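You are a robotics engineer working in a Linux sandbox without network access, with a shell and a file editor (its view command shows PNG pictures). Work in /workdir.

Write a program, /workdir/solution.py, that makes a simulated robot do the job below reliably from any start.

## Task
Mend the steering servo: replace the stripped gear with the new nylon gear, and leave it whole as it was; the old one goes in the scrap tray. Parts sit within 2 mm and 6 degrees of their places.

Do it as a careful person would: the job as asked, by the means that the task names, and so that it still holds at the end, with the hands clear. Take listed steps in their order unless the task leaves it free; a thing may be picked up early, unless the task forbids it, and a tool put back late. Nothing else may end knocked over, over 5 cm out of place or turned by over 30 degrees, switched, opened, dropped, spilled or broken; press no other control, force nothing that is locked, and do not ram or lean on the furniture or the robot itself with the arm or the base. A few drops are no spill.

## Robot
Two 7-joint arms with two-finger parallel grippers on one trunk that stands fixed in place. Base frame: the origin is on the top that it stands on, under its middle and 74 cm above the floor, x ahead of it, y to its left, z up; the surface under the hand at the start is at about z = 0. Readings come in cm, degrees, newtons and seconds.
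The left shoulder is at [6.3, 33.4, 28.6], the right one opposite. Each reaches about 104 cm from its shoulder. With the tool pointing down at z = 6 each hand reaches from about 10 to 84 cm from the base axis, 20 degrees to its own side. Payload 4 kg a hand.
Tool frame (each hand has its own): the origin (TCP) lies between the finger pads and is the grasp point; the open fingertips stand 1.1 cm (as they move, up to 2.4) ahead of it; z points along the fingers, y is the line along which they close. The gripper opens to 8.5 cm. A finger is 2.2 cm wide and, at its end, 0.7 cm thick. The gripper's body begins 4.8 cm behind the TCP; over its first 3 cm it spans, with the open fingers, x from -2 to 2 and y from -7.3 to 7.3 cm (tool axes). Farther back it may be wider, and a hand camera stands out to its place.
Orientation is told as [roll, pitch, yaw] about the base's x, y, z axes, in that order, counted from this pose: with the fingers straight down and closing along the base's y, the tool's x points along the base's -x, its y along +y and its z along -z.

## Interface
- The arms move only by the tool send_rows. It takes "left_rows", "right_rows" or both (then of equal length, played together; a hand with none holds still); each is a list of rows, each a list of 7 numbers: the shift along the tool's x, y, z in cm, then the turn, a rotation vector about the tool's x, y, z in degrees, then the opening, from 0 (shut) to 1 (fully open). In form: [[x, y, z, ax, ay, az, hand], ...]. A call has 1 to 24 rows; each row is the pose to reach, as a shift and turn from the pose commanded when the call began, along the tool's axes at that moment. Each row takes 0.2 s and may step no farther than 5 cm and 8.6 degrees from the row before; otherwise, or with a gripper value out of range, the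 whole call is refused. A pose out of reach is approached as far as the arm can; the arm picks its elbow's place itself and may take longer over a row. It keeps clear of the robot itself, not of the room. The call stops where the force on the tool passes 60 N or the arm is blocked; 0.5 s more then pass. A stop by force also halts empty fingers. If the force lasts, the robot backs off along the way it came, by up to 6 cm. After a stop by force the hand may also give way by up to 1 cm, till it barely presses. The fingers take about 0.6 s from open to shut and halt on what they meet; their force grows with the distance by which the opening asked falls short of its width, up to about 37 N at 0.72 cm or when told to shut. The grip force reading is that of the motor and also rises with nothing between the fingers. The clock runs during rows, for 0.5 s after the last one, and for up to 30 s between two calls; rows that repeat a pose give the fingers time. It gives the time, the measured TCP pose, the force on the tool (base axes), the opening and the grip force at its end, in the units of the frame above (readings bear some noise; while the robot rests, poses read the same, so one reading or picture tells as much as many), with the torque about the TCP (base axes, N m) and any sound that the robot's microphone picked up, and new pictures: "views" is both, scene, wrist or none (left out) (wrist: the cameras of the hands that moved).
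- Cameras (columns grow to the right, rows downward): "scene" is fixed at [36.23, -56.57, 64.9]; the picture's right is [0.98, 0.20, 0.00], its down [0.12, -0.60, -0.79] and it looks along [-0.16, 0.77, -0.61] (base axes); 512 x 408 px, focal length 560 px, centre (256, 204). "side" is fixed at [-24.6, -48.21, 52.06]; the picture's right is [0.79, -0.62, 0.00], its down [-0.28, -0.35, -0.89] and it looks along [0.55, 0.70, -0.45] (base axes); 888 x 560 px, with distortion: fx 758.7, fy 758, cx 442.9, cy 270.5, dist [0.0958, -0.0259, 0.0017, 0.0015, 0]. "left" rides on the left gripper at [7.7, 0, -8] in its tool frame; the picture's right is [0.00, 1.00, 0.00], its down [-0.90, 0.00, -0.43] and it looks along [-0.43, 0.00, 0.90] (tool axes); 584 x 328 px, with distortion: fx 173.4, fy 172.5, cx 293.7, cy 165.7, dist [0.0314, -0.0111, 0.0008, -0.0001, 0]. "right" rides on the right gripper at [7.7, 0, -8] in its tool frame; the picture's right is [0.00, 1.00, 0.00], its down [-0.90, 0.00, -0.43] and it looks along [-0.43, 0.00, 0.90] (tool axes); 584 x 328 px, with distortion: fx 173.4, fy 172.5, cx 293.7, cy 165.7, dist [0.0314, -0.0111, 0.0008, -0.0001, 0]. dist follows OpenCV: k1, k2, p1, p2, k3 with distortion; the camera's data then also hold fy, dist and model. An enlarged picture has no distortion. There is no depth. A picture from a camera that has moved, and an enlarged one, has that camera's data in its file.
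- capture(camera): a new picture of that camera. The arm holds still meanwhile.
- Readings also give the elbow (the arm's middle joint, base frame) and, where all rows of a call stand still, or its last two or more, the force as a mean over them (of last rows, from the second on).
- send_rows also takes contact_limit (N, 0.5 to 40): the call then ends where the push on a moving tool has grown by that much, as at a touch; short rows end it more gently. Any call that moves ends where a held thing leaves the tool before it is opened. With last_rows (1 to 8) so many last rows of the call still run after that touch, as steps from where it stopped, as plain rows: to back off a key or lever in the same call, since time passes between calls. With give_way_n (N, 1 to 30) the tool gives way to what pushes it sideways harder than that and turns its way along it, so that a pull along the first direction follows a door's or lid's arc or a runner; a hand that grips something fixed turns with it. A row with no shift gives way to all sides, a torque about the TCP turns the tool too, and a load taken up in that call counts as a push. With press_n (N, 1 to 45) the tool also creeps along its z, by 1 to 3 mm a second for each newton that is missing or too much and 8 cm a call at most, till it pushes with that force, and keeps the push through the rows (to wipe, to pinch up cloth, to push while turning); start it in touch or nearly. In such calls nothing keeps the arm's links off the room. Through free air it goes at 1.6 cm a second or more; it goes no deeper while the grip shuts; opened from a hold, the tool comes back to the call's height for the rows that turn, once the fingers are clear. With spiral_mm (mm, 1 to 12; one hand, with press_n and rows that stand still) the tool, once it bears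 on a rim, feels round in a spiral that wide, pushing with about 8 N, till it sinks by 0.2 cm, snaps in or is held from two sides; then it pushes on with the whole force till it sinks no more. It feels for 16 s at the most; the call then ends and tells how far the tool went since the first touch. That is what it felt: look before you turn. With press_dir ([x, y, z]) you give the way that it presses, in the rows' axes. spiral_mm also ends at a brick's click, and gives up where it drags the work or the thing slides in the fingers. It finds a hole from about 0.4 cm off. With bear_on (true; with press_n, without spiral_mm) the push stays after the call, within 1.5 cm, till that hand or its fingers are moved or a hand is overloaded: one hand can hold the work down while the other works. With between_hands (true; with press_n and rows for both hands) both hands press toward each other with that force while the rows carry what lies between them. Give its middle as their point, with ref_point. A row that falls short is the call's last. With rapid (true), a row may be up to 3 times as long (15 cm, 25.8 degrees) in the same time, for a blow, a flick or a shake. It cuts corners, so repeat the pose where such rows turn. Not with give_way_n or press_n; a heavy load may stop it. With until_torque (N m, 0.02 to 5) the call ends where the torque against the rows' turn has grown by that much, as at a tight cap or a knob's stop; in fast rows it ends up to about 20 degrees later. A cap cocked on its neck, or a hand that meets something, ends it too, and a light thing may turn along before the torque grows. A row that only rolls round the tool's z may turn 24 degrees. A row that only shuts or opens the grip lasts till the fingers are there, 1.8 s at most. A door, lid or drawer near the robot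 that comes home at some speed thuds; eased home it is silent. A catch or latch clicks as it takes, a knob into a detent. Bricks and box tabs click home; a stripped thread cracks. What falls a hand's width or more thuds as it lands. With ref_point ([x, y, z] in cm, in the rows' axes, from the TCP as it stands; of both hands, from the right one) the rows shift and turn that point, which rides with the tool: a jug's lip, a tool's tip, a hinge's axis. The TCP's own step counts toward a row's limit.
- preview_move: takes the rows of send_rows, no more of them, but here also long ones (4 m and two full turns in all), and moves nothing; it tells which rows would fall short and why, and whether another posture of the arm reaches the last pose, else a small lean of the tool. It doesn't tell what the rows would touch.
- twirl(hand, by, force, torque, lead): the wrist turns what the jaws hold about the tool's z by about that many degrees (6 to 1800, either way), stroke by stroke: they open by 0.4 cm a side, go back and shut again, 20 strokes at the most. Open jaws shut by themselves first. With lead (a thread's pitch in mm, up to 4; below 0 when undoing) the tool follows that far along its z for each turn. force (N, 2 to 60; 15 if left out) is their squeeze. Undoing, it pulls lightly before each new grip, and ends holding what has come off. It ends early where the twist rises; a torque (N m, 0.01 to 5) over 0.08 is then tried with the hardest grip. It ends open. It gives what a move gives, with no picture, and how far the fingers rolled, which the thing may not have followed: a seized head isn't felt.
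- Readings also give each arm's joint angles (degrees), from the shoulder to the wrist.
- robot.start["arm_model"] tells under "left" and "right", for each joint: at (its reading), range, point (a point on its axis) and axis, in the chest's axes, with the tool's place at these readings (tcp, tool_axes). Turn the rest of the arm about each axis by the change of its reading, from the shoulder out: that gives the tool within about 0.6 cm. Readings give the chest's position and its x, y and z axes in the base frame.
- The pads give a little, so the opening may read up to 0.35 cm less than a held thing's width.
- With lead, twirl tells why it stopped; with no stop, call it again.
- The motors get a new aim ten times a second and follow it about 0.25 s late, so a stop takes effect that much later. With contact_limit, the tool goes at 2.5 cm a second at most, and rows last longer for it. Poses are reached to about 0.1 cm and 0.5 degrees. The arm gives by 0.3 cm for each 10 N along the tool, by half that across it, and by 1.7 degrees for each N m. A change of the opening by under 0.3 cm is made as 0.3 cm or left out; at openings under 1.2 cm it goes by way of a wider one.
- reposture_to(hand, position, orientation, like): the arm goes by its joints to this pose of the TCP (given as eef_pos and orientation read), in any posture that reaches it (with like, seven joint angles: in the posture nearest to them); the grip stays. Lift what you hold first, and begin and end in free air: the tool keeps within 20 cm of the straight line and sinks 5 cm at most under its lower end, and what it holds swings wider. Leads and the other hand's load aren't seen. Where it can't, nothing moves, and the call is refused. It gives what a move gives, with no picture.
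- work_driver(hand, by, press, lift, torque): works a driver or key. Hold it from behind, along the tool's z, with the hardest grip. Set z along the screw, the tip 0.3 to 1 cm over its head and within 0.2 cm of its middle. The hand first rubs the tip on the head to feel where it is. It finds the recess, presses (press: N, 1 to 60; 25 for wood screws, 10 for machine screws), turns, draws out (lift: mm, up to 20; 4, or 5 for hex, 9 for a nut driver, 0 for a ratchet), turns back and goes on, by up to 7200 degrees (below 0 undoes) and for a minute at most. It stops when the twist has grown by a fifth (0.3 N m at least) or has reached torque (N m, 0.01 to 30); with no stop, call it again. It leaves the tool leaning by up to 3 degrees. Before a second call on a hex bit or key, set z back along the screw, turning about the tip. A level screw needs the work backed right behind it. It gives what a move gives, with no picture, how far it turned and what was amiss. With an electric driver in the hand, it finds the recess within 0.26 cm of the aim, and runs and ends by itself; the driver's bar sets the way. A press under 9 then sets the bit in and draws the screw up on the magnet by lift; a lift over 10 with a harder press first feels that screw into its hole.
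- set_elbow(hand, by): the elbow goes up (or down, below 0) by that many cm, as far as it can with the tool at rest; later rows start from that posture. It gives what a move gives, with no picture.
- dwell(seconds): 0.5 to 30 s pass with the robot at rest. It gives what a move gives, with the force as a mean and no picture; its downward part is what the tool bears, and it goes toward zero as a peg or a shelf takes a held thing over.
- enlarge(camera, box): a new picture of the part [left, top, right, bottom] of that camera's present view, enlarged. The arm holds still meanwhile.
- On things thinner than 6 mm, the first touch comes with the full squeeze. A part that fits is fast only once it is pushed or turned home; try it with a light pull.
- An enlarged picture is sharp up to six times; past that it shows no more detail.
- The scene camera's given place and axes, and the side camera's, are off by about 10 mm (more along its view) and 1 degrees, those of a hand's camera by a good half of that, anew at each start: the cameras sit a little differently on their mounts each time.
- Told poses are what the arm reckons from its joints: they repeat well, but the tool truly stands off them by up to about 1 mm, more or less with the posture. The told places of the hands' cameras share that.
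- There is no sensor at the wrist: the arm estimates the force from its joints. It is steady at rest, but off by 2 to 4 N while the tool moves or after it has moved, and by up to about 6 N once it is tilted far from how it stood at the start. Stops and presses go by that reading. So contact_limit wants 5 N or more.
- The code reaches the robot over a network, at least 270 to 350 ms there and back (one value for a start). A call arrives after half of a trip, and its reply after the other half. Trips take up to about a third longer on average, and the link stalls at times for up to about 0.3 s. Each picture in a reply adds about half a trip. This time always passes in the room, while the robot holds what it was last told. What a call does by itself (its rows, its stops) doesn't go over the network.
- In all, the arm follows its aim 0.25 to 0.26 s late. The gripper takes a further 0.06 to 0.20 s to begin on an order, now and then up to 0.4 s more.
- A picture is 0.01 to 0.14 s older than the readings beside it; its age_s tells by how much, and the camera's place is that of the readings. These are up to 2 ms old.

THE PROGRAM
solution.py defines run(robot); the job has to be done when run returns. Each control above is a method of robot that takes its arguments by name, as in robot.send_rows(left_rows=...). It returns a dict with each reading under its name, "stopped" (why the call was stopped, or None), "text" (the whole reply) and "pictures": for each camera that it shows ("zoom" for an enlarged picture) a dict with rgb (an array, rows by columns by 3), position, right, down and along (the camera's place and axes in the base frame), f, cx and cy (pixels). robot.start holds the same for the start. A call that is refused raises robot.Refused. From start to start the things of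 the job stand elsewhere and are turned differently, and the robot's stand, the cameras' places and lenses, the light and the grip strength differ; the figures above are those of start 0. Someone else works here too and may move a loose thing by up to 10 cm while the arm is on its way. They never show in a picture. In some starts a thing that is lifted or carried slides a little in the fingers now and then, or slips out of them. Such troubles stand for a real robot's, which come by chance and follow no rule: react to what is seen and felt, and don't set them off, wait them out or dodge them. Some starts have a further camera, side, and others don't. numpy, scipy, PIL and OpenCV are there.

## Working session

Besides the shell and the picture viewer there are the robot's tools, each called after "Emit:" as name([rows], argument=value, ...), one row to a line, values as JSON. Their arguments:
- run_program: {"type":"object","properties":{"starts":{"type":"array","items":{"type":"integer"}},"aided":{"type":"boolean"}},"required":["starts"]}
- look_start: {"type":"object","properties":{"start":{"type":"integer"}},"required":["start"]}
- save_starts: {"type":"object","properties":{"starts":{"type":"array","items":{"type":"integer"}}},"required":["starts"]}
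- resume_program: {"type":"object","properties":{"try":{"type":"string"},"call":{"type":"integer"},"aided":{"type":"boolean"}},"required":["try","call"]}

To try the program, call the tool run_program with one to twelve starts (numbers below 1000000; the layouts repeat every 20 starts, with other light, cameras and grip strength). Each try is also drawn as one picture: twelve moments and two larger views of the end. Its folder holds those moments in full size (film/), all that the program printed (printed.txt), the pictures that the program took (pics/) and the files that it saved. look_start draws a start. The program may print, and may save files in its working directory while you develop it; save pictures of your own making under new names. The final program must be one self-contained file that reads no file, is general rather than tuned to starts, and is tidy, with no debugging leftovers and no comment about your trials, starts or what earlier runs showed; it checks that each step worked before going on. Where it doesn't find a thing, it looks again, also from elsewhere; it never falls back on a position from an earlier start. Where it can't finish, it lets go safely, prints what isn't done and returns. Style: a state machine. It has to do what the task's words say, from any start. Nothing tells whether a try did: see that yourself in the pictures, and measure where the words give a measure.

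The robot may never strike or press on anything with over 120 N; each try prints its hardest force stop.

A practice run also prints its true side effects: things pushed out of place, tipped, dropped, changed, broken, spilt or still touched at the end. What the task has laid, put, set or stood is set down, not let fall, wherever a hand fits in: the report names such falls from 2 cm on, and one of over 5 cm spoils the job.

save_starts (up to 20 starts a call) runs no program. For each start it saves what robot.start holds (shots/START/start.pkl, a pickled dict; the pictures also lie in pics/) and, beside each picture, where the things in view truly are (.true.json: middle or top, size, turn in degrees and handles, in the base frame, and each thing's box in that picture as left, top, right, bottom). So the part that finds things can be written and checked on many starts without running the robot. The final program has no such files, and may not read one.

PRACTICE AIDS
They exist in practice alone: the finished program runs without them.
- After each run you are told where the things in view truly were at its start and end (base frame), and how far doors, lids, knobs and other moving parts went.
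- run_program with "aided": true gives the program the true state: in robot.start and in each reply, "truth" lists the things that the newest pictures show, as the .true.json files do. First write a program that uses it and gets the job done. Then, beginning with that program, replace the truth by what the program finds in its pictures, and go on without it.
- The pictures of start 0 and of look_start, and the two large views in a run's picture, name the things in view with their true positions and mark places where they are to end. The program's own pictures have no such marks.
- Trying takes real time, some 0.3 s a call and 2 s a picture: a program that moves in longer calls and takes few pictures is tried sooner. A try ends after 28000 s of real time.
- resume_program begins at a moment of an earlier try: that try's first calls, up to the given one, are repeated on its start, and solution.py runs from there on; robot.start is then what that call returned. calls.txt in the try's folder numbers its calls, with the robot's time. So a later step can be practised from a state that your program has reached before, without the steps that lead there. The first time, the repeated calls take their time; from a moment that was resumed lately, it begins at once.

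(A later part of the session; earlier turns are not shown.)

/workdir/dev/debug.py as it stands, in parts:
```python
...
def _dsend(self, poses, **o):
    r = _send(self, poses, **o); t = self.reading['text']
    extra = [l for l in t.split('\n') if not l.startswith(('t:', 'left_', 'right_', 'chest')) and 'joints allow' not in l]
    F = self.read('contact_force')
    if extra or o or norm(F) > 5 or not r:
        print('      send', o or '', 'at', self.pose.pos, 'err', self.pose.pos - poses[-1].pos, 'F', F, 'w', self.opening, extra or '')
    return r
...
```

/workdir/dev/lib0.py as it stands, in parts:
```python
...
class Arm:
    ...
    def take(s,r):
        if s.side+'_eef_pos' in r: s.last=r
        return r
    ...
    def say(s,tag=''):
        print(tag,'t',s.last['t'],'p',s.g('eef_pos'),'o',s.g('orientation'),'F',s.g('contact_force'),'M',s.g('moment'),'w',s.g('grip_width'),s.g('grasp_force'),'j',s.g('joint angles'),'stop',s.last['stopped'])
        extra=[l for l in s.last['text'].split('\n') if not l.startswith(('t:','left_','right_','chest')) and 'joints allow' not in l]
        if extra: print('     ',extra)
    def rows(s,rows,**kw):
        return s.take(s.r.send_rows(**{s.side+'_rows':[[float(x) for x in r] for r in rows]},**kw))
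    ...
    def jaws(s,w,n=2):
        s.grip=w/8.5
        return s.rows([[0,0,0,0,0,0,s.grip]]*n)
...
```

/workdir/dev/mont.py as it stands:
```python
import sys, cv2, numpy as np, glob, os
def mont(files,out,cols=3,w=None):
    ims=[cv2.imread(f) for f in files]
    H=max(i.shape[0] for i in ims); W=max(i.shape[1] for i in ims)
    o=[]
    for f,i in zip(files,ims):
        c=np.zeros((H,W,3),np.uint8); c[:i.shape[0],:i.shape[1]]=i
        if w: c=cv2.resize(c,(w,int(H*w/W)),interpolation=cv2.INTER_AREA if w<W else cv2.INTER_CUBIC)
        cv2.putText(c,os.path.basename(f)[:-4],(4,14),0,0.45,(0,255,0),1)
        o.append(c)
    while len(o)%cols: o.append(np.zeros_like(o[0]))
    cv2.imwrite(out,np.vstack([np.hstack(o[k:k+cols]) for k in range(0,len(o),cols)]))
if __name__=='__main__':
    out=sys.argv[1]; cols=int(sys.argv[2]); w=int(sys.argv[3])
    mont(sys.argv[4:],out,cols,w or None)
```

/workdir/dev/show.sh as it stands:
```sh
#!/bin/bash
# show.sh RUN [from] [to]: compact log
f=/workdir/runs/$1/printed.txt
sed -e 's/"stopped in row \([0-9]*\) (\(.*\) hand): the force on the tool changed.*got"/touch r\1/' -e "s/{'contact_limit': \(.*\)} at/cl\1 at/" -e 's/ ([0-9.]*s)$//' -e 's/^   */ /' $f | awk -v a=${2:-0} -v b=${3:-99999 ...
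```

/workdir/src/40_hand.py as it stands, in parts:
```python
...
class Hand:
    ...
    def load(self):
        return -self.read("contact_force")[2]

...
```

```bash
cd /workdir && sed -i "s/and 'joints allow' not in l\]/and 'joints allow' not in l and 'stops so far' not in l]/" dev/debug.py && dev/show.sh 017_start100 | grep -B22 -m1 -A12 'stops so far' | cut -c1-260; for s in 106 107; do echo == $s; dev/show.sh 017_start$s | grep -A9 'INSERT right gear cover'; done
```

```text
 188.9 APPROACH right stripped gear -> scrap tray
 L028 n=1 share 0.64 [27.37  9.69  1.1 ] yaw -99.5 tilt 0.0
 L029 n=1 share 0.67 [27.36  9.74  5.54] yaw -85.7 tilt 0.1
 stripped gear in servo: [-0.03 -0.02  4.4 ] yaw 13.8 tilt 0.0 
 194.3 GRASP right stripped gear -> scrap tray
 send cl6.0 at [27.28  9.29  8.08] err [ 0.02 -0.04 -0.03] F [ 0.4  0.1 -0.1] w 3.44 
 206.0 CARRY right stripped gear -> scrap tray
 L030 n=1 share 0.32 [13.53 -3.71  0.25] yaw 169.4 tilt 3.9
 L031 n=60 share 0.70 [13.56 -3.44  0.88] yaw 175.6 tilt 4.1
 L032 n=1 share 0.70 [14.28 -2.74 11.48] yaw -85.7 tilt 0.9
 stripped gear in hand: [-0.47  0.07 -2.49] yaw 13.8 tilt 1.0 [ 0.94  0.2  -0.  ]
 209.6 PLAN right stripped gear -> scrap tray
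 grasp [14.14 -3.19 13.97] yaw -99.5 tilt 0.1 berth [13.5  -3.43  1.68] yaw -85.7 tilt 0.0 goal [13.4  -3.88  4.17] yaw -99.5 tilt 1.0
 209.6 CARRY right stripped gear -> scrap tray
 L033 n=1 share 0.81 [13.65 -3.43  1.04] yaw 175.8 tilt 7.9
 L034 n=1 share 0.72 [13.48 -3.39 11.53] yaw -85.8 tilt 0.3
 stripped gear in hand: [-0.46  0.09 -2.54] yaw 13.7 tilt 0.9 [ 0.92  0.11 -0.  ]
 212.8 ALIGN right stripped gear -> scrap tray
 L035 n=1 share 0.69 [13.55 -3.51  4.89] yaw -85.7 tilt 0.1
 stripped gear in hand: [-0.47  0.08 -2.5 ] yaw 13.8 tilt 1.0 [ 0.96  0.24 -0.  ]
 218.0 LAY right stripped gear -> scrap tray
 send cl6.0 at [13.41 -3.92  5.07] err [-0.03 -0.02 -0.04] F [-0.6 -2.2 -0.3] w 2.27 
 send cl6.0 at [13.42 -3.88  3.48] err [-0.02  0.02  1.17] F [-1.4 -3.7 -0.8] w 2.27 ['stops so far: 1, the hardest at 60 N', 'stopped in row 17 (right hand): the force on the tool passed its limit at 60 N (the readings 
 224.7 RELEASE right stripped gear -> scrap tray
 send  at [13.42 -3.86  3.5 ] err [-0.02  0.04  0.02] F [-1.7 -2.9 -1.2] w 3.44 ['stops so far: 1, the hardest at 60 N']
 send  at [13.47 -3.86  5.93] err [ 0.03  0.04 -0.05] F [-1.3 -1.7 -3.7] w 3.44 ['stops so far: 1, the hardest at 60 N']
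 send  at [13.39 -3.87 14.03] err [-0.06  0.02  0.03] F [-1.4 -1.  -2.5] w 3.44 ['stops so far: 1, the hardest at 60 N']
 L036 n=1 share 0.84 [13.36 -3.72  1.02] yaw 177.9 tilt 7.6
 L037 n=1 share 0.74 [13.   -3.57  0.98] yaw -84.3 tilt 7.5
 stripped gear in scrap tray: [ 0.37 -0.13  0.01] yaw 97.9 tilt 1.2 
 230.0 PLAN right nylon gear -> servo
 grasp [ 23.5  -11.96   3.71] yaw -124.4 tilt 0.0 berth [27.37  9.69  5.5 ] yaw 34.3 tilt 0.0 goal [27.3   9.29  8.11] yaw -99.5 tilt 0.0
 230.0 APPROACH right nylon gear -> servo
 send  at [ 23.52 -11.92  13.96] err [ 0.02  0.04 -0.05] F [-4.  -1.2 -2.1] w 3.44 ['stops so far: 1, the hardest at 60 N']
 send  at [ 23.5  -11.89  13.94] err [ 0.    0.07 -0.06] F [-3.9 -1.3 -2. ] w 3.44 ['stops so far: 1, the hardest at 60 N']
== 106
 323.5 INSERT right gear cover -> servo
 send cl6.0 at [35.52 12.69  8.37] err [ 0.03 -0.02  0.93] F [-1.9  2.9  0.4] w 3.52 [touch r16]
 send {'press_n': 12, 'spiral_mm': 2} at [35.53 12.76  8.01] err [ 0.04  0.05 -0.36] F [-3.7 -4.8  9.1] w 3.47 ['the right tool went since the first touch: [0.01, 0.03, -0.05]']
 350.0 SNAP right gear cover -> servo
 send {'press_n': 26} at [35.57 12.78  7.93] err [ 0.04  0.02 -0.08] F [-7.3 -7.7 25.9] w 3.47 
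 send {'press_n': 32} at [35.56 12.78  7.97] err [0.03 0.02 0.04] F [-8.2 -9.5 31.7] w 3.47 ['heard: snap']
 354.9 RELEASE right gear cover -> servo
 send  at [35.7  12.83  8.92] err [ 0.17  0.07 -1.55] F [-0.4  2.1  0.4] w 4.55 
RELEASE: the right hand did not get where it was sent
 358.6 RECOVER right gear cover -> servo
== 107
 327.0 INSERT right gear cover -> servo
 send cl6.0 at [32.2  18.21  8.43] err [0.01 0.04 1.01] F [0.9 0.  1.9] w 3.48 [touch r16]
 send {'press_n': 12, 'spiral_mm': 2} at [32.14 18.1   7.99] err [-0.05 -0.07 -0.44] F [2.6 0.7 8.8] w 3.48 ['the right tool went since the first touch: [-0.09, -0.15, -0.43]']
 353.4 SNAP right gear cover -> servo
 send {'press_n': 26} at [32.15 18.11  7.97] err [ 0.01  0.01 -0.02] F [-1.8 -6.1 27. ] w 3.48 ['heard: snap']
 355.8 RELEASE right gear cover -> servo
 send  at [31.88 18.06  8.89] err [-0.26 -0.04 -1.58] F [ 0.7 -0.3  0.4] w 4.6 
RELEASE: the right hand did not get where it was sent
 359.6 RECOVER right gear cover -> servo
 362.8 PLAN right servo horn -> servo
```

```bash
cd /workdir && for s in 100 109 113 117; do echo == $s; dev/show.sh 017_start$s | awk '/^ *[0-9.]+ [A-Z]+ /{t=$1; st=$0} /L0/{ if (st ~ /tray/ || st ~ /INSPECT/) print t, $0}' | head -12; done; for s in 100 101 103 104 105 106 107 109 110 111 113 117; do echo $s; grep -E '^[A-Z]+:' runs/017_start$s/printed.txt | sort | uniq -c; done
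```

```text
== 100
42.4  L007 n=30 share 0.76 [14.26 -2.89  0.28] yaw 166.3 tilt 1.4
183.0  L026 n=1 share 0.64 [27.36  9.69  1.1 ] yaw -99.6 tilt 0.0
183.0  L027 n=1 share 0.65 [27.36  9.73  5.53] yaw -85.7 tilt 0.2
188.9  L028 n=1 share 0.64 [27.37  9.69  1.1 ] yaw -99.5 tilt 0.0
188.9  L029 n=1 share 0.67 [27.36  9.74  5.54] yaw -85.7 tilt 0.1
206.0  L030 n=1 share 0.32 [13.53 -3.71  0.25] yaw 169.4 tilt 3.9
206.0  L031 n=60 share 0.70 [13.56 -3.44  0.88] yaw 175.6 tilt 4.1
206.0  L032 n=1 share 0.70 [14.28 -2.74 11.48] yaw -85.7 tilt 0.9
209.6  L033 n=1 share 0.81 [13.65 -3.43  1.04] yaw 175.8 tilt 7.9
209.6  L034 n=1 share 0.72 [13.48 -3.39 11.53] yaw -85.8 tilt 0.3
212.8  L035 n=1 share 0.69 [13.55 -3.51  4.89] yaw -85.7 tilt 0.1
224.7  L036 n=1 share 0.84 [13.36 -3.72  1.02] yaw 177.9 tilt 7.6
== 109
42.0  L007 n=30 share 0.62 [13.44  1.11  0.37] yaw 112.8 tilt 2.8
186.8  L026 n=1 share 0.62 [30.51 13.38  1.1 ] yaw -126.1 tilt 0.0
186.8  L027 n=1 share 0.63 [30.5  13.42  5.52] yaw -112.7 tilt 0.4
191.7  L028 n=1 share 0.64 [30.51 13.38  1.1 ] yaw -126.1 tilt 0.0
191.7  L029 n=1 share 0.64 [30.5  13.41  5.52] yaw -112.7 tilt 0.3
208.1  L030 n=1 share 0.13 [12.17  1.93  0.37] yaw 114.5 tilt 1.9
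208.1  L031 n=60 share 0.62 [14.23  2.56  0.82] yaw 88.1 tilt 2.6
208.1  L032 n=1 share 0.71 [13.55  1.12 11.45] yaw -152.6 tilt 1.2
210.7  L033 n=1 share 0.67 [14.22  2.5   0.79] yaw 88.6 tilt 1.4
210.7  L034 n=1 share 0.72 [14.29  2.46 11.48] yaw -172.9 tilt 0.3
215.6  L035 n=1 share 0.72 [14.24  2.51  4.57] yaw -172.3 tilt 0.2
227.7  L036 n=1 share 0.65 [14.41  2.63  1.06] yaw 89.4 tilt 5.1
== 113
43.1  L007 n=60 share 0.87 [ 17.34 -16.12   1.39] yaw 63.1 tilt 6.3
185.9  L026 n=1 share 0.76 [26.69  8.45  1.1 ] yaw -85.5 tilt 0.0
185.9  L027 n=1 share 0.66 [26.65  8.49  5.48] yaw -71.8 tilt 0.3
193.2  L028 n=1 share 0.76 [26.69  8.45  1.1 ] yaw -85.5 tilt 0.0
193.2  L029 n=1 share 0.66 [26.64  8.48  5.48] yaw -71.8 tilt 0.3
210.4  L030 n=1 share 0.19 [ 18.05 -16.63   1.45] yaw 61.5 tilt 6.5
210.4  L031 n=90 share 0.55 [ 15.75 -17.13   0.09] yaw 91.4 tilt 6.3
210.4  L032 n=1 share 0.70 [ 17.33 -16.04  11.16] yaw -171.1 tilt 0.8
214.9  L033 n=1 share 0.65 [ 15.67 -17.27   0.18] yaw 91.3 tilt 6.1
214.9  L034 n=1 share 0.74 [ 15.73 -17.13  11.2 ] yaw -151.2 tilt 0.1
218.7  L035 n=1 share 0.74 [ 15.51 -17.28   4.  ] yaw -151.2 tilt 0.1
229.0  L036 n=1 share 0.77 [ 15.64 -17.5    0.28] yaw 91.6 tilt 6.6
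== 117
41.6  L007 n=60 share 0.65 [17.25 -9.37  0.16] yaw -1.8 tilt 4.8
177.3  L026 n=1 share 0.51 [33.41  8.46  1.1 ] yaw -87.2 tilt 0.0
177.3  L027 n=1 share 0.67 [33.37  8.49  5.53] yaw -73.7 tilt 0.3
182.1  L028 n=1 share 0.53 [33.41  8.46  1.1 ] yaw -87.3 tilt 0.0
182.1  L029 n=1 share 0.67 [33.37  8.49  5.52] yaw -73.7 tilt 0.2
197.4  L030 n=1 share 0.68 [16.52 -9.18  0.77] yaw -5.6 tilt 11.0
197.4  L031 n=1 share 0.69 [17.18 -9.32 11.25] yaw -74.1 tilt 0.7
200.2  L032 n=1 share 0.67 [16.43 -9.14  4.6 ] yaw -77.5 tilt 0.3
211.1  L033 n=1 share 0.72 [16.17 -9.15  0.73] yaw -5.7 tilt 10.2
211.1  L034 n=1 share 0.32 [15.68 -8.92  1.28] yaw -82.1 tilt 1.0
211.1  L035 n=64 share 0.52 [15.85 -9.    1.09] yaw 11.2 tilt 7.5
389.1  L066 n=1 share 0.81 [15.13 -8.79  1.03] yaw -4.9 tilt 8.9
100
      1 INSERT: the gear cover stopped 0.4 cm short of its seat
101
     26 CARRY: the nylon gear cannot be made out in the fingers
      1 CHOOSE: too many attempts
103
104
105
      1 PLAN: there is no way to move the nylon gear
106
      1 RELEASE: the right hand did not get where it was sent
107
      1 RELEASE: the right hand did not get where it was sent
109
110
      1 RELEASE: the right hand did not get where it was sent
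111
113
      1 GRASP: the fingers did not close on the servo horn
117
```

```bash
cd /workdir && grep -m1 -o "the force on the tool passed.*" runs/017_start100/printed.txt | cut -c1-500; dev/show.sh 017_start101 215 262 | head -40; dev/show.sh 017_start100 330 400 | sed "s/'stops so far: 1, the hardest at 60 N'//" | grep -v '^ send  at' | head -50
```

```text
the force on the tool passed its limit at 60 N (the readings are from after the stop); the commanded pose is now the measured one']
 219.5 PLAN right nylon gear -> servo
 grasp [20.24  1.6   3.71] yaw -157.4 tilt 0.0 berth [35.27 23.67  5.5 ] yaw 0.3 tilt 0.0 goal [34.89 23.56  8.11] yaw -163.3 tilt 0.0
 219.5 APPROACH right nylon gear -> servo
 L035 n=1 share 0.90 [20.61  1.77  1.06] yaw 6.2 tilt 0.1
 L036 n=1 share 0.91 [20.63  1.79  1.05] yaw 6.2 tilt 0.1
 226.7 GRASP right nylon gear -> servo
 send cl6.0 at [20.3   1.61  3.63] err [ 0.01 -0.02 -0.07] F [ 0.2 -0.7  1.1] w 3.43 
 237.8 CARRY right nylon gear -> servo
 L037 n=1 share 0.66 [35.27 23.67  1.1 ] yaw -163.3 tilt 0.0
 L038 n=1 share 0.22 [35.12 23.73 11.39] yaw -1.1 tilt 2.1
 L039 n=26 share 0.23 [35.45 23.79 11.56] yaw 0.5 tilt 8.0
CARRY: the nylon gear cannot be made out in the fingers
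 240.6 RECOVER right nylon gear -> servo
 240.6 PLAN right nylon gear -> servo
 grasp [35.02 23.49 13.9 ] yaw -163.3 tilt 0.2 berth [35.27 23.67  5.5 ] yaw 0.3 tilt 0.0 goal [34.89 23.53  8.05] yaw -163.2 tilt 0.3
 240.6 CARRY right nylon gear -> servo
 L040 n=1 share 0.71 [35.29 23.67  1.1 ] yaw -163.3 tilt 0.0
 L041 n=1 share 0.26 [35.16 23.35 11.56] yaw -5.7 tilt 2.0
 L042 n=26 share 0.21 [35.27 23.94 11.48] yaw 1.9 tilt 8.8
CARRY: the nylon gear cannot be made out in the fingers
 243.7 RECOVER right nylon gear -> servo
 243.7 PLAN right nylon gear -> servo
 grasp [34.93 23.61 14.03] yaw -163.3 tilt 0.2 berth [35.29 23.67  5.5 ] yaw 0.3 tilt 0.0 goal [34.9  23.53  8.05] yaw -163.3 tilt 0.3
 243.7 CARRY right nylon gear -> servo
 L043 n=1 share 0.71 [35.28 23.64  1.1 ] yaw -163.3 tilt 0.0
 L044 n=1 share 0.25 [35.25 23.27 11.7 ] yaw -5.5 tilt 1.7
 L045 n=26 share 0.20 [34.69 23.69 11.01] yaw 0.4 tilt 2.5
CARRY: the nylon gear cannot be made out in the fingers
 247.9 RECOVER right nylon gear -> servo
 247.9 PLAN right nylon gear -> servo
 grasp [34.92 23.49 14.02] yaw -163.3 tilt 0.5 berth [35.28 23.64  5.5 ] yaw 0.3 tilt 0.0 goal [34.9  23.51  8.05] yaw -163.3 tilt 0.3
 247.9 CARRY right nylon gear -> servo
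 L046 n=1 share 0.69 [35.28 23.67  1.1 ] yaw -163.3 tilt 0.0
 L047 n=1 share 0.18 [35.04 23.84 11.41] yaw 1.6 tilt 0.6
 L048 n=26 share 0.24 [35.35 23.96 11.47] yaw 1.2 tilt 9.3
CARRY: the nylon gear cannot be made out in the fingers
 252.2 RECOVER right nylon gear -> servo
 252.2 PLAN right nylon gear -> servo
 grasp [35.   23.59 14.02] yaw -163.3 tilt 0.2 berth [35.28 23.67  5.5 ] yaw 0.3 tilt 0.0 goal [34.89 23.53  8.05] yaw -163.2 tilt 0.3
 252.2 CARRY right nylon gear -> servo
 331.0 GRASP right gear cover -> servo
 send cl6.0 at [28.18 22.84  3.89] err [-0.04  0.    0.02] F [-0.3  0.3 -0.4] w 4.64 []
 343.5 CARRY right gear cover -> servo
 L054 n=1 share 0.61 [27.45  9.69  1.1 ] yaw -98.5 tilt 0.0
 L055 n=1 share 0.81 [27.03  6.87 11.29] yaw -98.3 tilt 0.4
 gear cover in hand: [-0.05  0.04 -2.74] yaw 0.2 tilt 0.4 [-0.22 -0.36  0.  ]
 347.0 ALIGN right gear cover -> servo
 L056 n=1 share 0.84 [27.51  9.91  9.41] yaw -98.2 tilt 0.3
 gear cover in hand: [-0.08  0.05 -2.7 ] yaw 0.3 tilt 0.4 [-0.01 -0.44  0.  ]
 351.6 INSERT right gear cover -> servo
 send cl6.0 at [27.42  9.84  8.36] err [-0.01  0.04  1.08] F [-1.5 -0.4  0.2] w 3.52 [, touch r17]
 send {'press_n': 12, 'spiral_mm': 2} at [27.44  9.86  8.3 ] err [ 0.01  0.06 -0.06] F [-1.3  0.2  4.3] w 3.52 ['the right tool went since the first touch: [0.01, -0.02, -0.04]', ]
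INSERT: the gear cover stopped 0.4 cm short of its seat
 378.1 RECOVER right gear cover -> servo
 382.8 PLAN right gear cover -> servo
 grasp [27.46  9.82 13.99] yaw -96.6 tilt 0.4 berth [27.48  9.89  5.18] yaw -98.5 tilt 0.0 goal [27.41  9.8   7.88] yaw -98.8 tilt 0.4
 382.8 CARRY right gear cover -> servo
 L057 n=1 share 0.59 [27.48  9.7   1.1 ] yaw -98.4 tilt 0.0
 L058 n=1 share 0.81 [27.04  6.88 11.28] yaw -98.9 tilt 0.1
 gear cover in hand: [-0.05  0.05 -2.73] yaw 0.1 tilt 0.5 [-0.19 -0.41  0.  ]
 384.5 ALIGN right gear cover -> servo
 L059 n=1 share 0.81 [27.52  9.88  9.37] yaw -98.4 tilt 0.3
 gear cover in hand: [-0.01  0.06 -2.68] yaw 0.1 tilt 0.6 [-0.18 -0.52  0.  ]
 389.1 INSERT right gear cover -> servo
 send cl6.0 at [27.44  9.89  8.37] err [-0.    0.03  1.11] F [-1.  -0.3 -0.8] w 3.47 [, touch r15]
 send {'press_n': 12, 'spiral_mm': 2} at [27.38  9.91  7.97] err [-0.06  0.05 -0.4 ] F [-0.7  0.1  5.5] w 3.47 ['the right tool went since the first touch: [0.01, 0.02, -0.05]', ]
```

```bash
cd /workdir && python dev/mont.py /tmp/m.png 2 700 runs/017_start101/L036.jpg runs/017_start101/L038.jpg runs/017_start101/L041.jpg runs/017_start105/L038.jpg && ls runs/017_start101/pics | sed -n 36,42p
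```

```text
073_zoom.png
074_zoom.json
074_zoom.png
084_zoom.json
084_zoom.png
085_zoom.json
085_zoom.png
```

View /tmp/m.png

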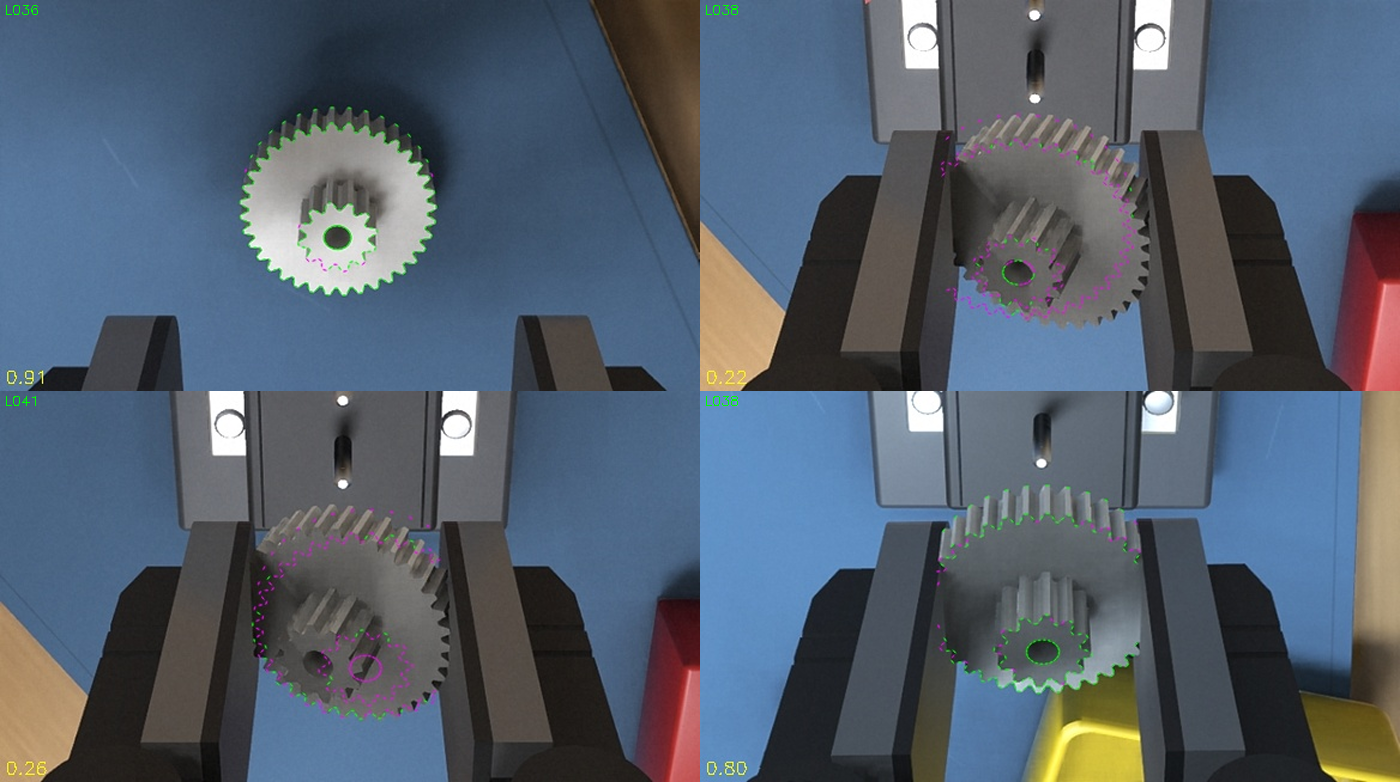

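```bash
cd /workdir && awk '$0 ~ /3[45][0-9]\.[0-9]/' runs/017_start106/calls.txt | cut -c1-200 | head -30; head -3 runs/017_start106/calls.txt | cut -c1-200
```

```text
228 350.0 s send_rows
229 352.4 s send_rows
230 354.9 s send_rows
231 356.6 s send_rows
232 358.6 s send_rows
1 2.1 s send_rows
2 2.5 s preview_move
3 7.4 s send_rows
```

```bash
cd /workdir && cat dev/lib0.py > solution.py && cat >> solution.py <<'EOF'
def run(robot):
    a=Arm(robot,'right'); a.grip=2.5/8.5; a.say('start')
    a.rows([[0,0,0,0,0,0,a.grip]]*8, press_n=26); a.say('press26'); print(a.last['text'])
    a.rows([[0,0,0,0,0,0,a.grip]]*8, press_n=32); a.say('press32')
    a.take(robot.dwell(seconds=0.5)); a.say('dwell')
    a.rows([[0,0,0,0,0,0,a.grip]]*2); a.say('still')
    a.jaws(4.6,1); a.say('open')
    a.rows([[0,0,0,0,0,0,a.grip]]*2); a.say('still')
    a.rows([[0,0,-1,0,0,0,a.grip]]*2); a.say('up1')
    a.rows([[0,0,-1,0,0,0,a.grip]]*2); a.say('up1')
EOF
```

```text
(no output)
```

Emit:
resume_program(try="017_start106", call=228)

```text
start 106: the program ran to its end; ended at 363 s after 8 calls; force stops 0; side effects: none; picture: runs/018_start106/film.png
truly, at the start (base frame, cm): steering servo middle [35.4, 12.7, 4.2], turned 176.0 degrees; nylon gear middle [23.7, 8.1, 1.9], turned -51.0 degrees; gear cover middle [35.6, 12.7, 6.5], turned 176.0 degrees; blue servo horn middle [33.7, 12.8, 8.5], turned 176.0 degrees; scrap tray top [14.4, -2.4, 1.5], turned 70.0 degrees; leaflet middle [50.0, -7.8, 13.3], turned -129.0 degrees; repair board middle [31.7, 10.0, 1.4], turned -129.0 degrees; teal club t-shirt middle [69.5, 43.9, 4.3], its own corners (two of the hem, then the upper outer ends) [[77.9, 53.2, 0.9], [69.2, 41.3, 0.2], [69.0, 58.2, 0.3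], [79.7, 45.3, 0.1]], the middle of its top edge [58.3, 36.7, 1.1], 13% lying open; scrap tray middle [14.4, -2.4, 2.4], turned 70.0 degrees
truly, at the end (base frame, cm): steering servo middle [35.4, 12.8, 4.2], turned 175.0 degrees; nylon gear middle [35.4, 12.7, 6.3], turned -95.0 degrees; output gear middle [33.8, 12.9, 7.1], turned 176.0 degrees; gear cover middle [35.6, 12.8, 6.5], turned 175.0 degrees; blue servo horn middle [33.4, 3.1, 1.8], turned 176.0 degrees; stripped gear middle [14.6, -2.5, 2.3], turned 156.0 degrees; scrap tray top [14.4, -2.4, 1.5], turned 70.0 degrees; repair board middle [31.7, 10.1, 1.4], turned -129.0 degrees; leaflet middle [50.0, -7.8, 13.3], turned -129.0 degrees; scrap tray middle [14.4, -2.4, 2.4], turned 70.0 degrees
start t 350.0 p [35.52, 12.75, 8.01] o [0.7, 0.2, 174.9] F [-3.7, -4.8, 9.1] M [-0.16, 0.16, 0.17] w 3.47 35.7 j [77.1, 48.9, 35.8, 83.5, -30.6, 58.1, -39.3] stop None
      ['the right tool went since the first touch: [0.01, 0.03, -0.05]']
press26 t 352.4 p [35.57, 12.78, 7.95] o [0.7, -0.1, 175.2] F [-7.3, -7.9, 25.9] M [-0.32, 0.21, -0.11] w 3.47 36.6 j [76.6, 49.0, 35.4, 83.2, -30.6, 58.4, -38.9] stop None
t: 352.4
left_eef_pos: [12.61, 57.67, 45.05]
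left_orientation: [0.1, 0.1, 14.9]
left_contact_force: [1.9, -0.4, -2.8]
left_mean force: [1.87, -0.37, -2.82]
left_moment: [-0.08, 0.3, -0.05]
left_grip_width: 8.51
left_grasp_force: 0.0
left_joint angles: [-15.0, -13.4, 44.1, 88.1, 9.6, 101.5, -134.6]
left_elbow: [-3.2, 31.31, 69.61]
right_eef_pos: [35.57, 12.78, 7.95]
right_orientation: [0.7, -0.1, 175.2]
right_contact_force: [-7.3, -7.9, 25.9]
right_mean force: [-6.96, -7.46, 23.71]
right_moment: [-0.32, 0.21, -0.11]
right_grip_width: 3.47
right_grasp_force: 36.6
right_joint angles: [76.6, 49.0, 35.4, 83.2, -30.6, 58.4, -38.9]
right_elbow: [14.0, -1.99, 55.9]
right joints allow a turn about the tool's z of: [160.0, -280.0]
chest position: [-0.02, -0.01, 28.59]
chest axes: [[1.0, 0.0, 0.0003], [0.0, 1.0, 0.0001], [-0.0003, -0.0001, 1.0]]
press32 t 354.9 p [35.53, 12.78, 8.0] o [0.6, 0.0, 175.2] F [-8.2, -9.8, 31.6] M [-0.3, 0.25, -0.11] w 3.47 36.6 j [76.7, 48.8, 35.4, 83.4, -30.6, 58.1, -38.8] stop None
      ['heard: snap']
dwell t 356.2 p [35.54, 12.79, 8.0] o [0.5, 0.0, 175.2] F [-8.1, -9.7, 31.6] M [-0.26, 0.24, -0.12] w 3.47 36.6 j [76.7, 48.8, 35.4, 83.4, -30.6, 58.1, -38.8] stop None
still t 357.5 p [35.55, 12.79, 8.0] o [0.5, 0.0, 175.2] F [-8.1, -9.7, 31.3] M [-0.28, 0.25, -0.11] w 3.47 36.3 j [76.7, 48.8, 35.4, 83.4, -30.6, 58.1, -38.8] stop None
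open t 359.1 p [35.55, 12.77, 8.0] o [0.5, 0.0, 175.2] F [0.5, 1.3, 1.7] M [-0.13, 0.07, -0.05] w 4.55 0.0 j [76.6, 48.7, 35.2, 83.5, -30.5, 57.9, -38.9] stop None
still t 360.4 p [35.54, 12.77, 8.0] o [0.5, 0.0, 175.2] F [0.6, 1.2, 1.7] M [-0.12, 0.07, -0.04] w 4.55 0.1 j [76.6, 48.7, 35.2, 83.5, -30.5, 57.9, -38.9] stop None
up1 t 361.6 p [35.65, 12.89, 7.38] o [0.9, 0.3, 175.5] F [-0.1, 1.5, 3.6] M [-0.2, 0.02, 0.01] w 4.55 0.0 j [76.7, 49.5, 35.1, 83.2, -30.3, 57.6, -39.0] stop None
up1 t 362.8 p [35.65, 12.85, 8.34] o [0.9, 0.3, 175.5] F [-0.3, 0.2, 3.2] M [0.01, 0.05, -0.08] w 4.55 0.1 j [76.8, 48.7, 35.4, 82.8, -29.8, 58.6, -39.4] stop None
```

```bash
cd /workdir && for r in runs/017_start*; do r=${r#runs/}; echo == $r; dev/show.sh $r | sed "s/'stops so far: 1, the hardest at 60 N'//" | grep -A4 -B2 'INSERT right gear cover' | grep 'in hand\|send [{c]' | cut -c1-200; done; for r in runs/017_start*; do r=${r#runs/}; dev/show.sh $r | grep -A1 ' INSERT ' | grep -v '^--' | paste - - | grep -v cover | sed 's/.*INSERT right \(.*\)\t.*err \[\(.*\)\] F.*/\1 \2/' | awk '{printf "%s:%s ", $1, $NF}'; echo; done
```

```text
== 017_start100
 gear cover in hand: [-0.08  0.05 -2.7 ] yaw 0.3 tilt 0.4 [-0.01 -0.44  0.  ]
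 send cl6.0 at [27.42  9.84  8.36] err [-0.01  0.04  1.08] F [-1.5 -0.4  0.2] w 3.52 [, touch r17]
 send {'press_n': 12, 'spiral_mm': 2} at [27.44  9.86  8.3 ] err [ 0.01  0.06 -0.06] F [-1.3  0.2  4.3] w 3.52 ['the right tool went since the first touch: [0.01, -0.02, -0.04]', ]
 gear cover in hand: [-0.01  0.06 -2.68] yaw 0.1 tilt 0.6 [-0.18 -0.52  0.  ]
 send cl6.0 at [27.44  9.89  8.37] err [-0.    0.03  1.11] F [-1.  -0.3 -0.8] w 3.47 [, touch r15]
 send {'press_n': 12, 'spiral_mm': 2} at [27.38  9.91  7.97] err [-0.06  0.05 -0.4 ] F [-0.7  0.1  5.5] w 3.47 ['the right tool went since the first touch: [0.01, 0.02, -0.05]', ]
 send {'press_n': 26} at [27.39  9.9   7.95] err [ 0.01 -0.01 -0.02] F [-3.5 -5.3 24.7] w 3.47 ['heard: snap', ]
== 017_start101
== 017_start103
 gear cover in hand: [ 0.04 -0.04 -2.78] yaw 0.1 tilt 0.8 [-0.54 -0.59  0.  ]
 send cl6.0 at [27.39 -4.07  8.07] err [0.04 0.05 0.69] F [0.1 1.3 1.1] w 3.46 [touch r18]
 send {'press_n': 26} at [27.41 -4.07  7.95] err [ 0.06  0.05 -0.12] F [-3.3 -3.6 26.7] w 3.46 ['heard: snap']
== 017_start104
 gear cover in hand: [ 0.05  0.07 -2.71] yaw 0.2 tilt 0.7 [ 0.11 -0.71  0.  ]
 send cl6.0 at [21.24  8.97  8.38] err [-0.03  0.    1.09] F [ 0.3 -0.3 -0.1] w 3.48 [touch r16]
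 send {'press_n': 12, 'spiral_mm': 2} at [21.23  8.99  7.94] err [-0.04  0.02 -0.44] F [-2.8 -1.2  6.2] w 3.48 ['the right tool went since the first touch: [0.03, -0.01, -0.03]']
 send {'press_n': 26} at [21.2   9.02  7.91] err [-0.03  0.03 -0.03] F [-4.1 -5.8 24.5] w 3.48 ['heard: snap']
== 017_start105
== 017_start106
 gear cover in hand: [-0.08 -0.09 -2.84] yaw -0.0 tilt 0.8 [-0.7  -0.46  0.  ]
 send cl6.0 at [35.52 12.69  8.37] err [ 0.03 -0.02  0.93] F [-1.9  2.9  0.4] w 3.52 [touch r16]
 send {'press_n': 12, 'spiral_mm': 2} at [35.53 12.76  8.01] err [ 0.04  0.05 -0.36] F [-3.7 -4.8  9.1] w 3.47 ['the right tool went since the first touch: [0.01, 0.03, -0.05]']
 send {'press_n': 26} at [35.57 12.78  7.93] err [ 0.04  0.02 -0.08] F [-7.3 -7.7 25.9] w 3.47 
== 017_start107
 gear cover in hand: [ 0.11 -0.02 -2.8 ] yaw 0.2 tilt 0.5 [-0.36 -0.32  0.  ]
 send cl6.0 at [32.2  18.21  8.43] err [0.01 0.04 1.01] F [0.9 0.  1.9] w 3.48 [touch r16]
 send {'press_n': 12, 'spiral_mm': 2} at [32.14 18.1   7.99] err [-0.05 -0.07 -0.44] F [2.6 0.7 8.8] w 3.48 ['the right tool went since the first touch: [-0.09, -0.15, -0.43]']
 send {'press_n': 26} at [32.15 18.11  7.97] err [ 0.01  0.01 -0.02] F [-1.8 -6.1 27. ] w 3.48 ['heard: snap']
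== 017_start109
 gear cover in hand: [ 0.01 -0.01 -2.69] yaw -0.2 tilt 0.7 [-0.38 -0.62  0.  ]
 send cl6.0 at [30.59 13.59  8.04] err [-0.01  0.06  0.8 ] F [-1.1  0.5  4.4] w 3.5 [touch r20]
 send {'press_n': 26} at [30.57 13.65  7.89] err [-0.03  0.12 -0.15] F [-5.2 -5.6 24.8] w 3.5 ['heard: snap']
== 017_start110
 gear cover in hand: [ 0.    0.01 -3.13] yaw -0.3 tilt 0.4 [-0.15 -0.37  0.  ]
 send cl6.0 at [40.54 17.22  8.72] err [0.03 0.04 1.01] F [0.3 0.5 1.7] w 3.47 [touch r17]
 send {'press_n': 12, 'spiral_mm': 2} at [40.4  17.18  8.29] err [-0.11  0.   -0.43] F [ 3.3 -3.4  8.8] w 3.47 ['the right tool went since the first touch: [-0.12, -0.08, -0.43]']
 send {'press_n': 26} at [40.41 17.19  8.27] err [ 0.01  0.01 -0.02] F [ 0.  -8.7 26.7] w 3.47 ['heard: snap']
== 017_start111
 gear cover in hand: [ 0.09 -0.13 -2.82] yaw 0.1 tilt 0.5 [ 0.09 -0.47  0.  ]
 send cl6.0 at [35.45 10.73  8.41] err [0.01 0.02 1.  ] F [-1.3  0.5  2.3] w 3.47 [touch r16]
 send {'press_n': 12, 'spiral_mm': 2} at [35.3  10.69  7.97] err [-0.14 -0.02 -0.44] F [-0.5 -1.1  7.9] w 3.47 ['the right tool went since the first touch: [-0.15, -0.05, -0.42]']
 send {'press_n': 26} at [35.31 10.68  7.94] err [ 0.01 -0.01 -0.03] F [-3.6 -6.3 26.2] w 3.47 ['heard: snap']
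== 017_start113
 gear cover in hand: [ 0.01  0.04 -2.7 ] yaw -0.1 tilt 0.4 [-0.09 -0.38  0.  ]
 send cl6.0 at [26.64  8.66  8.43] err [ 0.02 -0.    1.14] F [-1.3 -0.8  1.2] w 3.48 [touch r13]
 send {'press_n': 12, 'spiral_mm': 2} at [26.53  8.72  7.95] err [-0.09  0.06 -0.48] F [ 0.2 -8.1  8.8] w 3.48 ['the right tool went since the first touch: [-0.12, 0.01, -0.44]']
 send {'press_n': 26} at [26.55  8.73  7.9 ] err [ 0.02  0.01 -0.05] F [ -0.2 -11.9  25.5] w 3.48 ['heard: snap']
== 017_start117
 gear cover in hand: [ 0.09 -0.07 -2.87] yaw 0.1 tilt 0.5 [-0.44 -0.31  0.  ]
 send cl6.0 at [33.45  8.82  8.45] err [0.03 0.03 1.01] F [ 1.  -0.7  1.1] w 3.53 [touch r17]
 send {'press_n': 12, 'spiral_mm': 2} at [33.46  8.72  8.  ] err [ 0.04 -0.07 -0.45] F [-2.2 -3.2  9.1] w 3.49 ['the right tool went since the first touch: [-0.03, -0.1, -0.44]']
 send {'press_n': 26} at [33.44  8.71  7.97] err [-0.02 -0.01 -0.03] F [-5.1 -7.4 24.8] w 3.49 ['heard: snap']
output:0.72 nylon:0.62 output:2.02 servo:0.76 
output:0.65 
output:0.63 nylon:0.58 output:0.69 servo:0.73 
output:0.52 nylon:0.69 output:0.66 servo:0.65 
output:0.58 
output:0.66 nylon:0.63 output:0.68 servo:0.65 
output:0.64 nylon:0.56 output:0.54 servo:0.57 
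output:0.61 nylon:0.65 output:0.72 servo:0.7 
output:0.66 nylon:0.54 output:0.56 servo:0.57 
output:0.57 nylon:0.51 output:0.67 servo:1.4 
output:1.62 nylon:0.55 output:0.64 servo:0.63 
output:0.66 nylon:0.53 output:0.6 servo:0.53 
```

```bash
cd /workdir && ls shots | tr '\n' ' '; python - <<'EOF'
import json,glob,os,numpy as np
for s in range(20):
    T={}
    for f in glob.glob(f'shots/{s}/**/*.true.json',recursive=True):
        d=json.load(open(f)); d=d if isinstance(d,list) else d.get('things',d)
        for t in d:
            if 'centre' in t: T[t['name']]=t
    b=T.get('repair board'); t=T.get('scrap tray')
    if not(b and t): print(s,'?',list(T)); continue
    a=np.radians(b['yaw']); d=np.array(t['centre'][:2])-b['centre'][:2]
    print(s,t['centre'],t['size'],'yaw rel',(t['yaw']-b['yaw']+90)%180-90,'tilt',t.get('tilt'),t.get('foot_top_z'),'in board',np.round([d@[np.cos(a),np.sin(a)],d@[-np.sin(a),np.cos(a)]],1))
EOF
cat > solution.py <<'EOF'
def run(robot):
    for k in range(21):
        r=robot.capture(camera='scene')
        for t in r['truth']:
            if t['name']=='scrap tray' and 'centre' in t: print(round(r['t']),t['centre'],t['yaw'],t['tilt'],end=' | ')
        robot.dwell(seconds=30)
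EOF
```

```text
0 1 10 11 12 13 14 15 16 17 18 19 2 3 4 5 6 7 8 9 0 ? ['steering servo', 'nylon gear', 'gear cover', 'blue servo horn', 'leaflet', 'teal club t-shirt', 'repair board']
1 [7.1, 8.2, 2.4] [8.5, 7.0, 2.6] yaw rel 77.0 tilt 0 [1.1, 3.7] in board [19.  -8.6]
2 [23.0, -3.4, 2.4] [8.5, 7.0, 2.6] yaw rel -33.0 tilt 0 [1.1, 3.7] in board [18.8 -1.5]
3 [35.3, 6.8, 2.4] [8.5, 7.0, 2.6] yaw rel -18.0 tilt 0 [1.1, 3.7] in board [-10.7   1.9]
4 [24.1, -15.0, 2.4] [8.5, 7.0, 2.6] yaw rel 0.0 tilt 0 [1.1, 3.7] in board [16.1  4.5]
5 [22.9, -4.1, 2.4] [8.5, 7.0, 2.6] yaw rel 71.0 tilt 0 [1.1, 3.7] in board [13.9  5.4]
6 [14.4, -2.4, 2.4] [8.5, 7.0, 2.6] yaw rel 19.0 tilt 0 [1.1, 3.7] in board [20.5 -5.6]
7 [22.3, 4.3, 2.4] [8.5, 7.0, 2.6] yaw rel -26.0 tilt 0 [1.1, 3.7] in board [ 2.1 -8. ]
8 [33.0, 6.5, 2.4] [8.5, 7.0, 2.6] yaw rel -70.0 tilt 0 [1.1, 3.7] in board [4.7 2.6]
9 [13.5, 1.6, 2.0] [8.5, 7.0, 2.6] yaw rel 34.0 tilt 7 [0.0, 3.9] in board [  7.2 -12.7]
10 [35.8, -0.1, 2.4] [8.5, 7.0, 2.6] yaw rel -80.0 tilt 0 [1.1, 3.7] in board [5.  6.2]
11 [27.2, -5.1, 2.4] [8.5, 7.0, 2.6] yaw rel -13.0 tilt 0 [1.1, 3.7] in board [15.3  3.5]
12 [28.0, -3.4, 2.4] [8.5, 7.0, 2.6] yaw rel 33.0 tilt 0 [1.1, 3.7] in board [13.  3.]
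13 [17.0, -15.9, 2.1] [8.5, 7.0, 2.6] yaw rel -36.0 tilt 9 [0.0, 4.3] in board [ 12.3 -11.1]
14 [24.4, -11.9, 2.4] [8.5, 7.0, 2.6] yaw rel 85.0 tilt 0 [1.1, 3.7] in board [11.9  6.1]
15 [29.8, -5.9, 2.4] [8.5, 7.0, 2.6] yaw rel -21.0 tilt 0 [1.1, 3.7] in board [13.6  4.7]
16 [32.5, 3.1, 2.4] [8.5, 7.0, 2.6] yaw rel 45.0 tilt 0 [1.1, 3.7] in board [7.4 4.4]
17 ? ['steering servo', 'nylon gear', 'gear cover', 'blue servo horn', 'leaflet', 'repair board', 'teal club t-shirt']
18 [12.9, -12.7, 2.0] [8.5, 7.0, 2.6] yaw rel -63.0 tilt 8 [0.0, 4.1] in board [ 15.2 -11.9]
19 [27.7, -2.6, 2.4] [8.5, 7.0, 2.6] yaw rel 38.0 tilt 0 [1.1, 3.7] in board [8.9 5.2]
```

Emit:
run_program(starts=[109,113,100,117], aided=true)

```text
start 109: the program crashed; ended at 1 s after 1 calls; force stops 0; side effects: none; picture: runs/019_start109/film.png
truly, at the start (base frame, cm): steering servo middle [30.5, 13.5, 4.2], turned -126.0 degrees; nylon gear middle [20.1, -9.3, 1.9], turned 2.0 degrees; gear cover middle [30.6, 13.7, 6.5], turned -126.0 degrees; blue servo horn middle [29.5, 12.2, 8.5], turned -126.0 degrees; scrap tray top [13.6, 1.6, 1.1], turned 114.0 degrees; leaflet middle [53.6, 7.2, 13.3], turned -90.0 degrees; repair board middle [27.3, 6.5, 1.4], turned -100.0 degrees; teal club t-shirt middle [28.2, 60.2, 4.3], its own corners (two of the hem, then the upper outer ends) [[27.5, 72.7, 0.9], [29.8, 58.2, 0.2], [17.6, 69.9, 0.3], [34.4, 68.4, 0.1]], the middle of its top edge [25.3, 47.2, 1.1], 13% lying open; scrap tray middle [13.5, 1.6, 2.0], turned 114.0 degrees
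truly, at the end (base frame, cm): steering servo middle [30.5, 13.5, 4.2], turned -126.0 degrees; nylon gear middle [20.1, -9.3, 1.9], turned 2.0 degrees; gear cover middle [30.6, 13.7, 6.5], turned -126.0 degrees; blue servo horn middle [29.5, 12.2, 8.5], turned -126.0 degrees; scrap tray top [13.6, 1.6, 1.1], turned 114.0 degrees; leaflet middle [53.6, 7.2, 13.3], turned -90.0 degrees; repair board middle [27.3, 6.5, 1.4], turned -100.0 degrees; teal club t-shirt middle [28.2, 60.2, 4.3], its own corners (two of the hem, then the upper outer ends) [[27.5, 72.7, 0.9], [29.8, 58.2, 0.2], [17.6, 69.9, 0.3], [34.4, 68.4, 0.1]], the middle of its top edge [25.3, 47.2, 1.1], 13% lying open; scrap tray middle [13.5, 1.6, 2.0], turned 114.0 degrees
Traceback (most recent call last):
  File "solution.py", line 5, in run
    if t['name']=='scrap tray' and 'centre' in t: print(round(r['t']),t['centre'],t['yaw'],t['tilt'],end=' | ')
                                                              ~^^^^^
KeyError: 't'

start 113: the program crashed; ended at 1 s after 1 calls; force stops 0; side effects: none; picture: runs/019_start113/film.png
truly, at the start (base frame, cm): steering servo middle [26.7, 8.4, 4.2], turned -85.0 degrees; nylon gear middle [15.6, -5.9, 0.8], turned -14.0 degrees; gear cover middle [26.6, 8.6, 6.5], turned -85.0 degrees; blue servo horn middle [26.8, 6.8, 8.5], turned -85.0 degrees; scrap tray top [17.1, -15.9, 1.2], turned -117.0 degrees; leaflet middle [51.8, -2.0, 13.3], turned -89.0 degrees; repair board middle [25.7, -1.9, 1.4], turned -80.0 degrees; scrap tray middle [17.0, -16.0, 2.1], turned -117.0 degrees; teal club t-shirt middle [28.1, 50.2, 4.3], its own corners (two of the hem, then the upper outer ends) [[27.5, 62.7, 0.9], [29.7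, 48.2, 0.2], [17.6, 59.9, 0.3], [34.4, 58.4, 0.1]], the middle of its top edge [25.3, 37.2, 1.1], 13% lying open
truly, at the end (base frame, cm): steering servo middle [26.7, 8.4, 4.2], turned -85.0 degrees; nylon gear middle [15.6, -5.9, 0.8], turned -14.0 degrees; gear cover middle [26.6, 8.6, 6.5], turned -85.0 degrees; blue servo horn middle [26.8, 6.8, 8.5], turned -85.0 degrees; scrap tray top [17.1, -15.9, 1.2], turned -117.0 degrees; leaflet middle [51.8, -2.0, 13.3], turned -89.0 degrees; repair board middle [25.7, -1.9, 1.4], turned -80.0 degrees; scrap tray middle [17.0, -16.0, 2.1], turned -117.0 degrees; teal club t-shirt middle [28.1, 50.2, 4.3], its own corners (two of the hem, then the upper outer ends) [[27.5, 62.7, 0.9], [29.7, 48.2, 0.2], [17.6, 59.9, 0.3], [34.4, 58.4, 0.1]], the middle of its top edge [25.3, 37.2, 1.1], 13% lying open
Traceback (most recent call last):
  File "solution.py", line 5, in run
    if t['name']=='scrap tray' and 'centre' in t: print(round(r['t']),t['centre'],t['yaw'],t['tilt'],end=' | ')
                                                              ~^^^^^
KeyError: 't'

start 100: the program crashed; ended at 1 s after 1 calls; force stops 0; side effects: none; picture: runs/019_start100/film.png
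truly, at the start (base frame, cm): steering servo middle [27.2, 9.8, 4.2], turned -100.0 degrees; nylon gear middle [23.6, -11.6, 1.9], turned -4.0 degrees; gear cover middle [27.3, 10.0, 6.5], turned -100.0 degrees; blue servo horn middle [26.9, 8.1, 8.5], turned -100.0 degrees; scrap tray top [14.4, -2.9, 1.1], turned -15.0 degrees; leaflet middle [50.9, 12.0, 13.3], turned -94.0 degrees; repair board middle [25.9, 6.4, 1.4], turned -86.0 degrees; scrap tray middle [14.3, -2.9, 2.0], turned -15.0 degrees; teal club t-shirt middle [28.2, 60.2, 4.3], its own corners (two of the hem, then the upper outer ends) [[27.5, 72.7, 0.9], [29.8, 58.2, 0.2], [17.6, 69.9, 0.3], [34.4, 68.4, 0.1]], the middle of its top edge [25.3, 47.2, 1.1], 13% lying open
truly, at the end (base frame, cm): steering servo middle [27.2, 9.8, 4.2], turned -100.0 degrees; nylon gear middle [23.6, -11.6, 1.9], turned -4.0 degrees; gear cover middle [27.3, 10.0, 6.5], turned -100.0 degrees; blue servo horn middle [26.9, 8.1, 8.5], turned -100.0 degrees; scrap tray top [14.4, -2.9, 1.1], turned -15.0 degrees; leaflet middle [50.9, 12.0, 13.3], turned -94.0 degrees; repair board middle [25.9, 6.4, 1.4], turned -86.0 degrees; scrap tray middle [14.3, -2.9, 2.0], turned -15.0 degrees; teal club t-shirt middle [28.2, 60.2, 4.3], its own corners (two of the hem, then the upper outer ends) [[27.5, 72.7, 0.9], [29.8, 58.2, 0.2], [17.6, 69.9, 0.3], [34.4, 68.4, 0.1]], the middle of its top edge [25.3, 47.2, 1.1], 13% lying open
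Traceback (most recent call last):
  File "solution.py", line 5, in run
    if t['name']=='scrap tray' and 'centre' in t: print(round(r['t']),t['centre'],t['yaw'],t['tilt'],end=' | ')
                                                              ~^^^^^
KeyError: 't'

start 117: the program ran to its end; ended at 657 s after 42 calls; force stops 0; side effects: none; picture: runs/019_start117/film.png
truly, at the start (base frame, cm): steering servo middle [33.5, 8.5, 4.2], turned -87.0 degrees; nylon gear middle [19.5, -17.7, 1.9], turned -100.0 degrees; gear cover middle [33.5, 8.7, 6.5], turned -87.0 degrees; blue servo horn middle [33.6, 6.8, 8.5], turned -87.0 degrees; scrap tray top [17.6, -9.4, 1.3], turned 178.0 degrees; leaflet middle [53.0, -1.1, 13.3], turned -91.0 degrees; repair board middle [29.1, 1.4, 1.4], turned -95.0 degrees; teal club t-shirt middle [28.1, 50.2, 4.3], its own corners (two of the hem, then the upper outer ends) [[27.5, 62.7, 0.9], [29.7, 48.2, 0.2], [17.6, 59.9, 0.3], [34.4, 58.4, 0.1]], the middle of its top edge [25.3, 37.2, 1.1], 13% lying open
truly, at the end (base frame, cm): steering servo middle [33.5, 8.5, 4.2], turned -87.0 degrees; nylon gear middle [19.5, -17.7, 1.9], turned -100.0 degrees; gear cover middle [33.5, 8.7, 6.5], turned -87.0 degrees; blue servo horn middle [33.6, 6.8, 8.5], turned -87.0 degrees; scrap tray top [17.6, -9.4, 1.3], turned 178.0 degrees; leaflet middle [53.0, -1.1, 13.3], turned -91.0 degrees; repair board middle [29.1, 1.4, 1.4], turned -95.0 degrees; teal club t-shirt middle [28.1, 50.2, 4.3], its own corners (two of the hem, then the upper outer ends) [[27.5, 62.7, 0.9], [29.7, 48.2, 0.2], [17.6, 59.9, 0.3], [34.4, 58.4, 0.1]], the middle of its top edge [25.3, 37.2, 1.1], 13% lying open
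```

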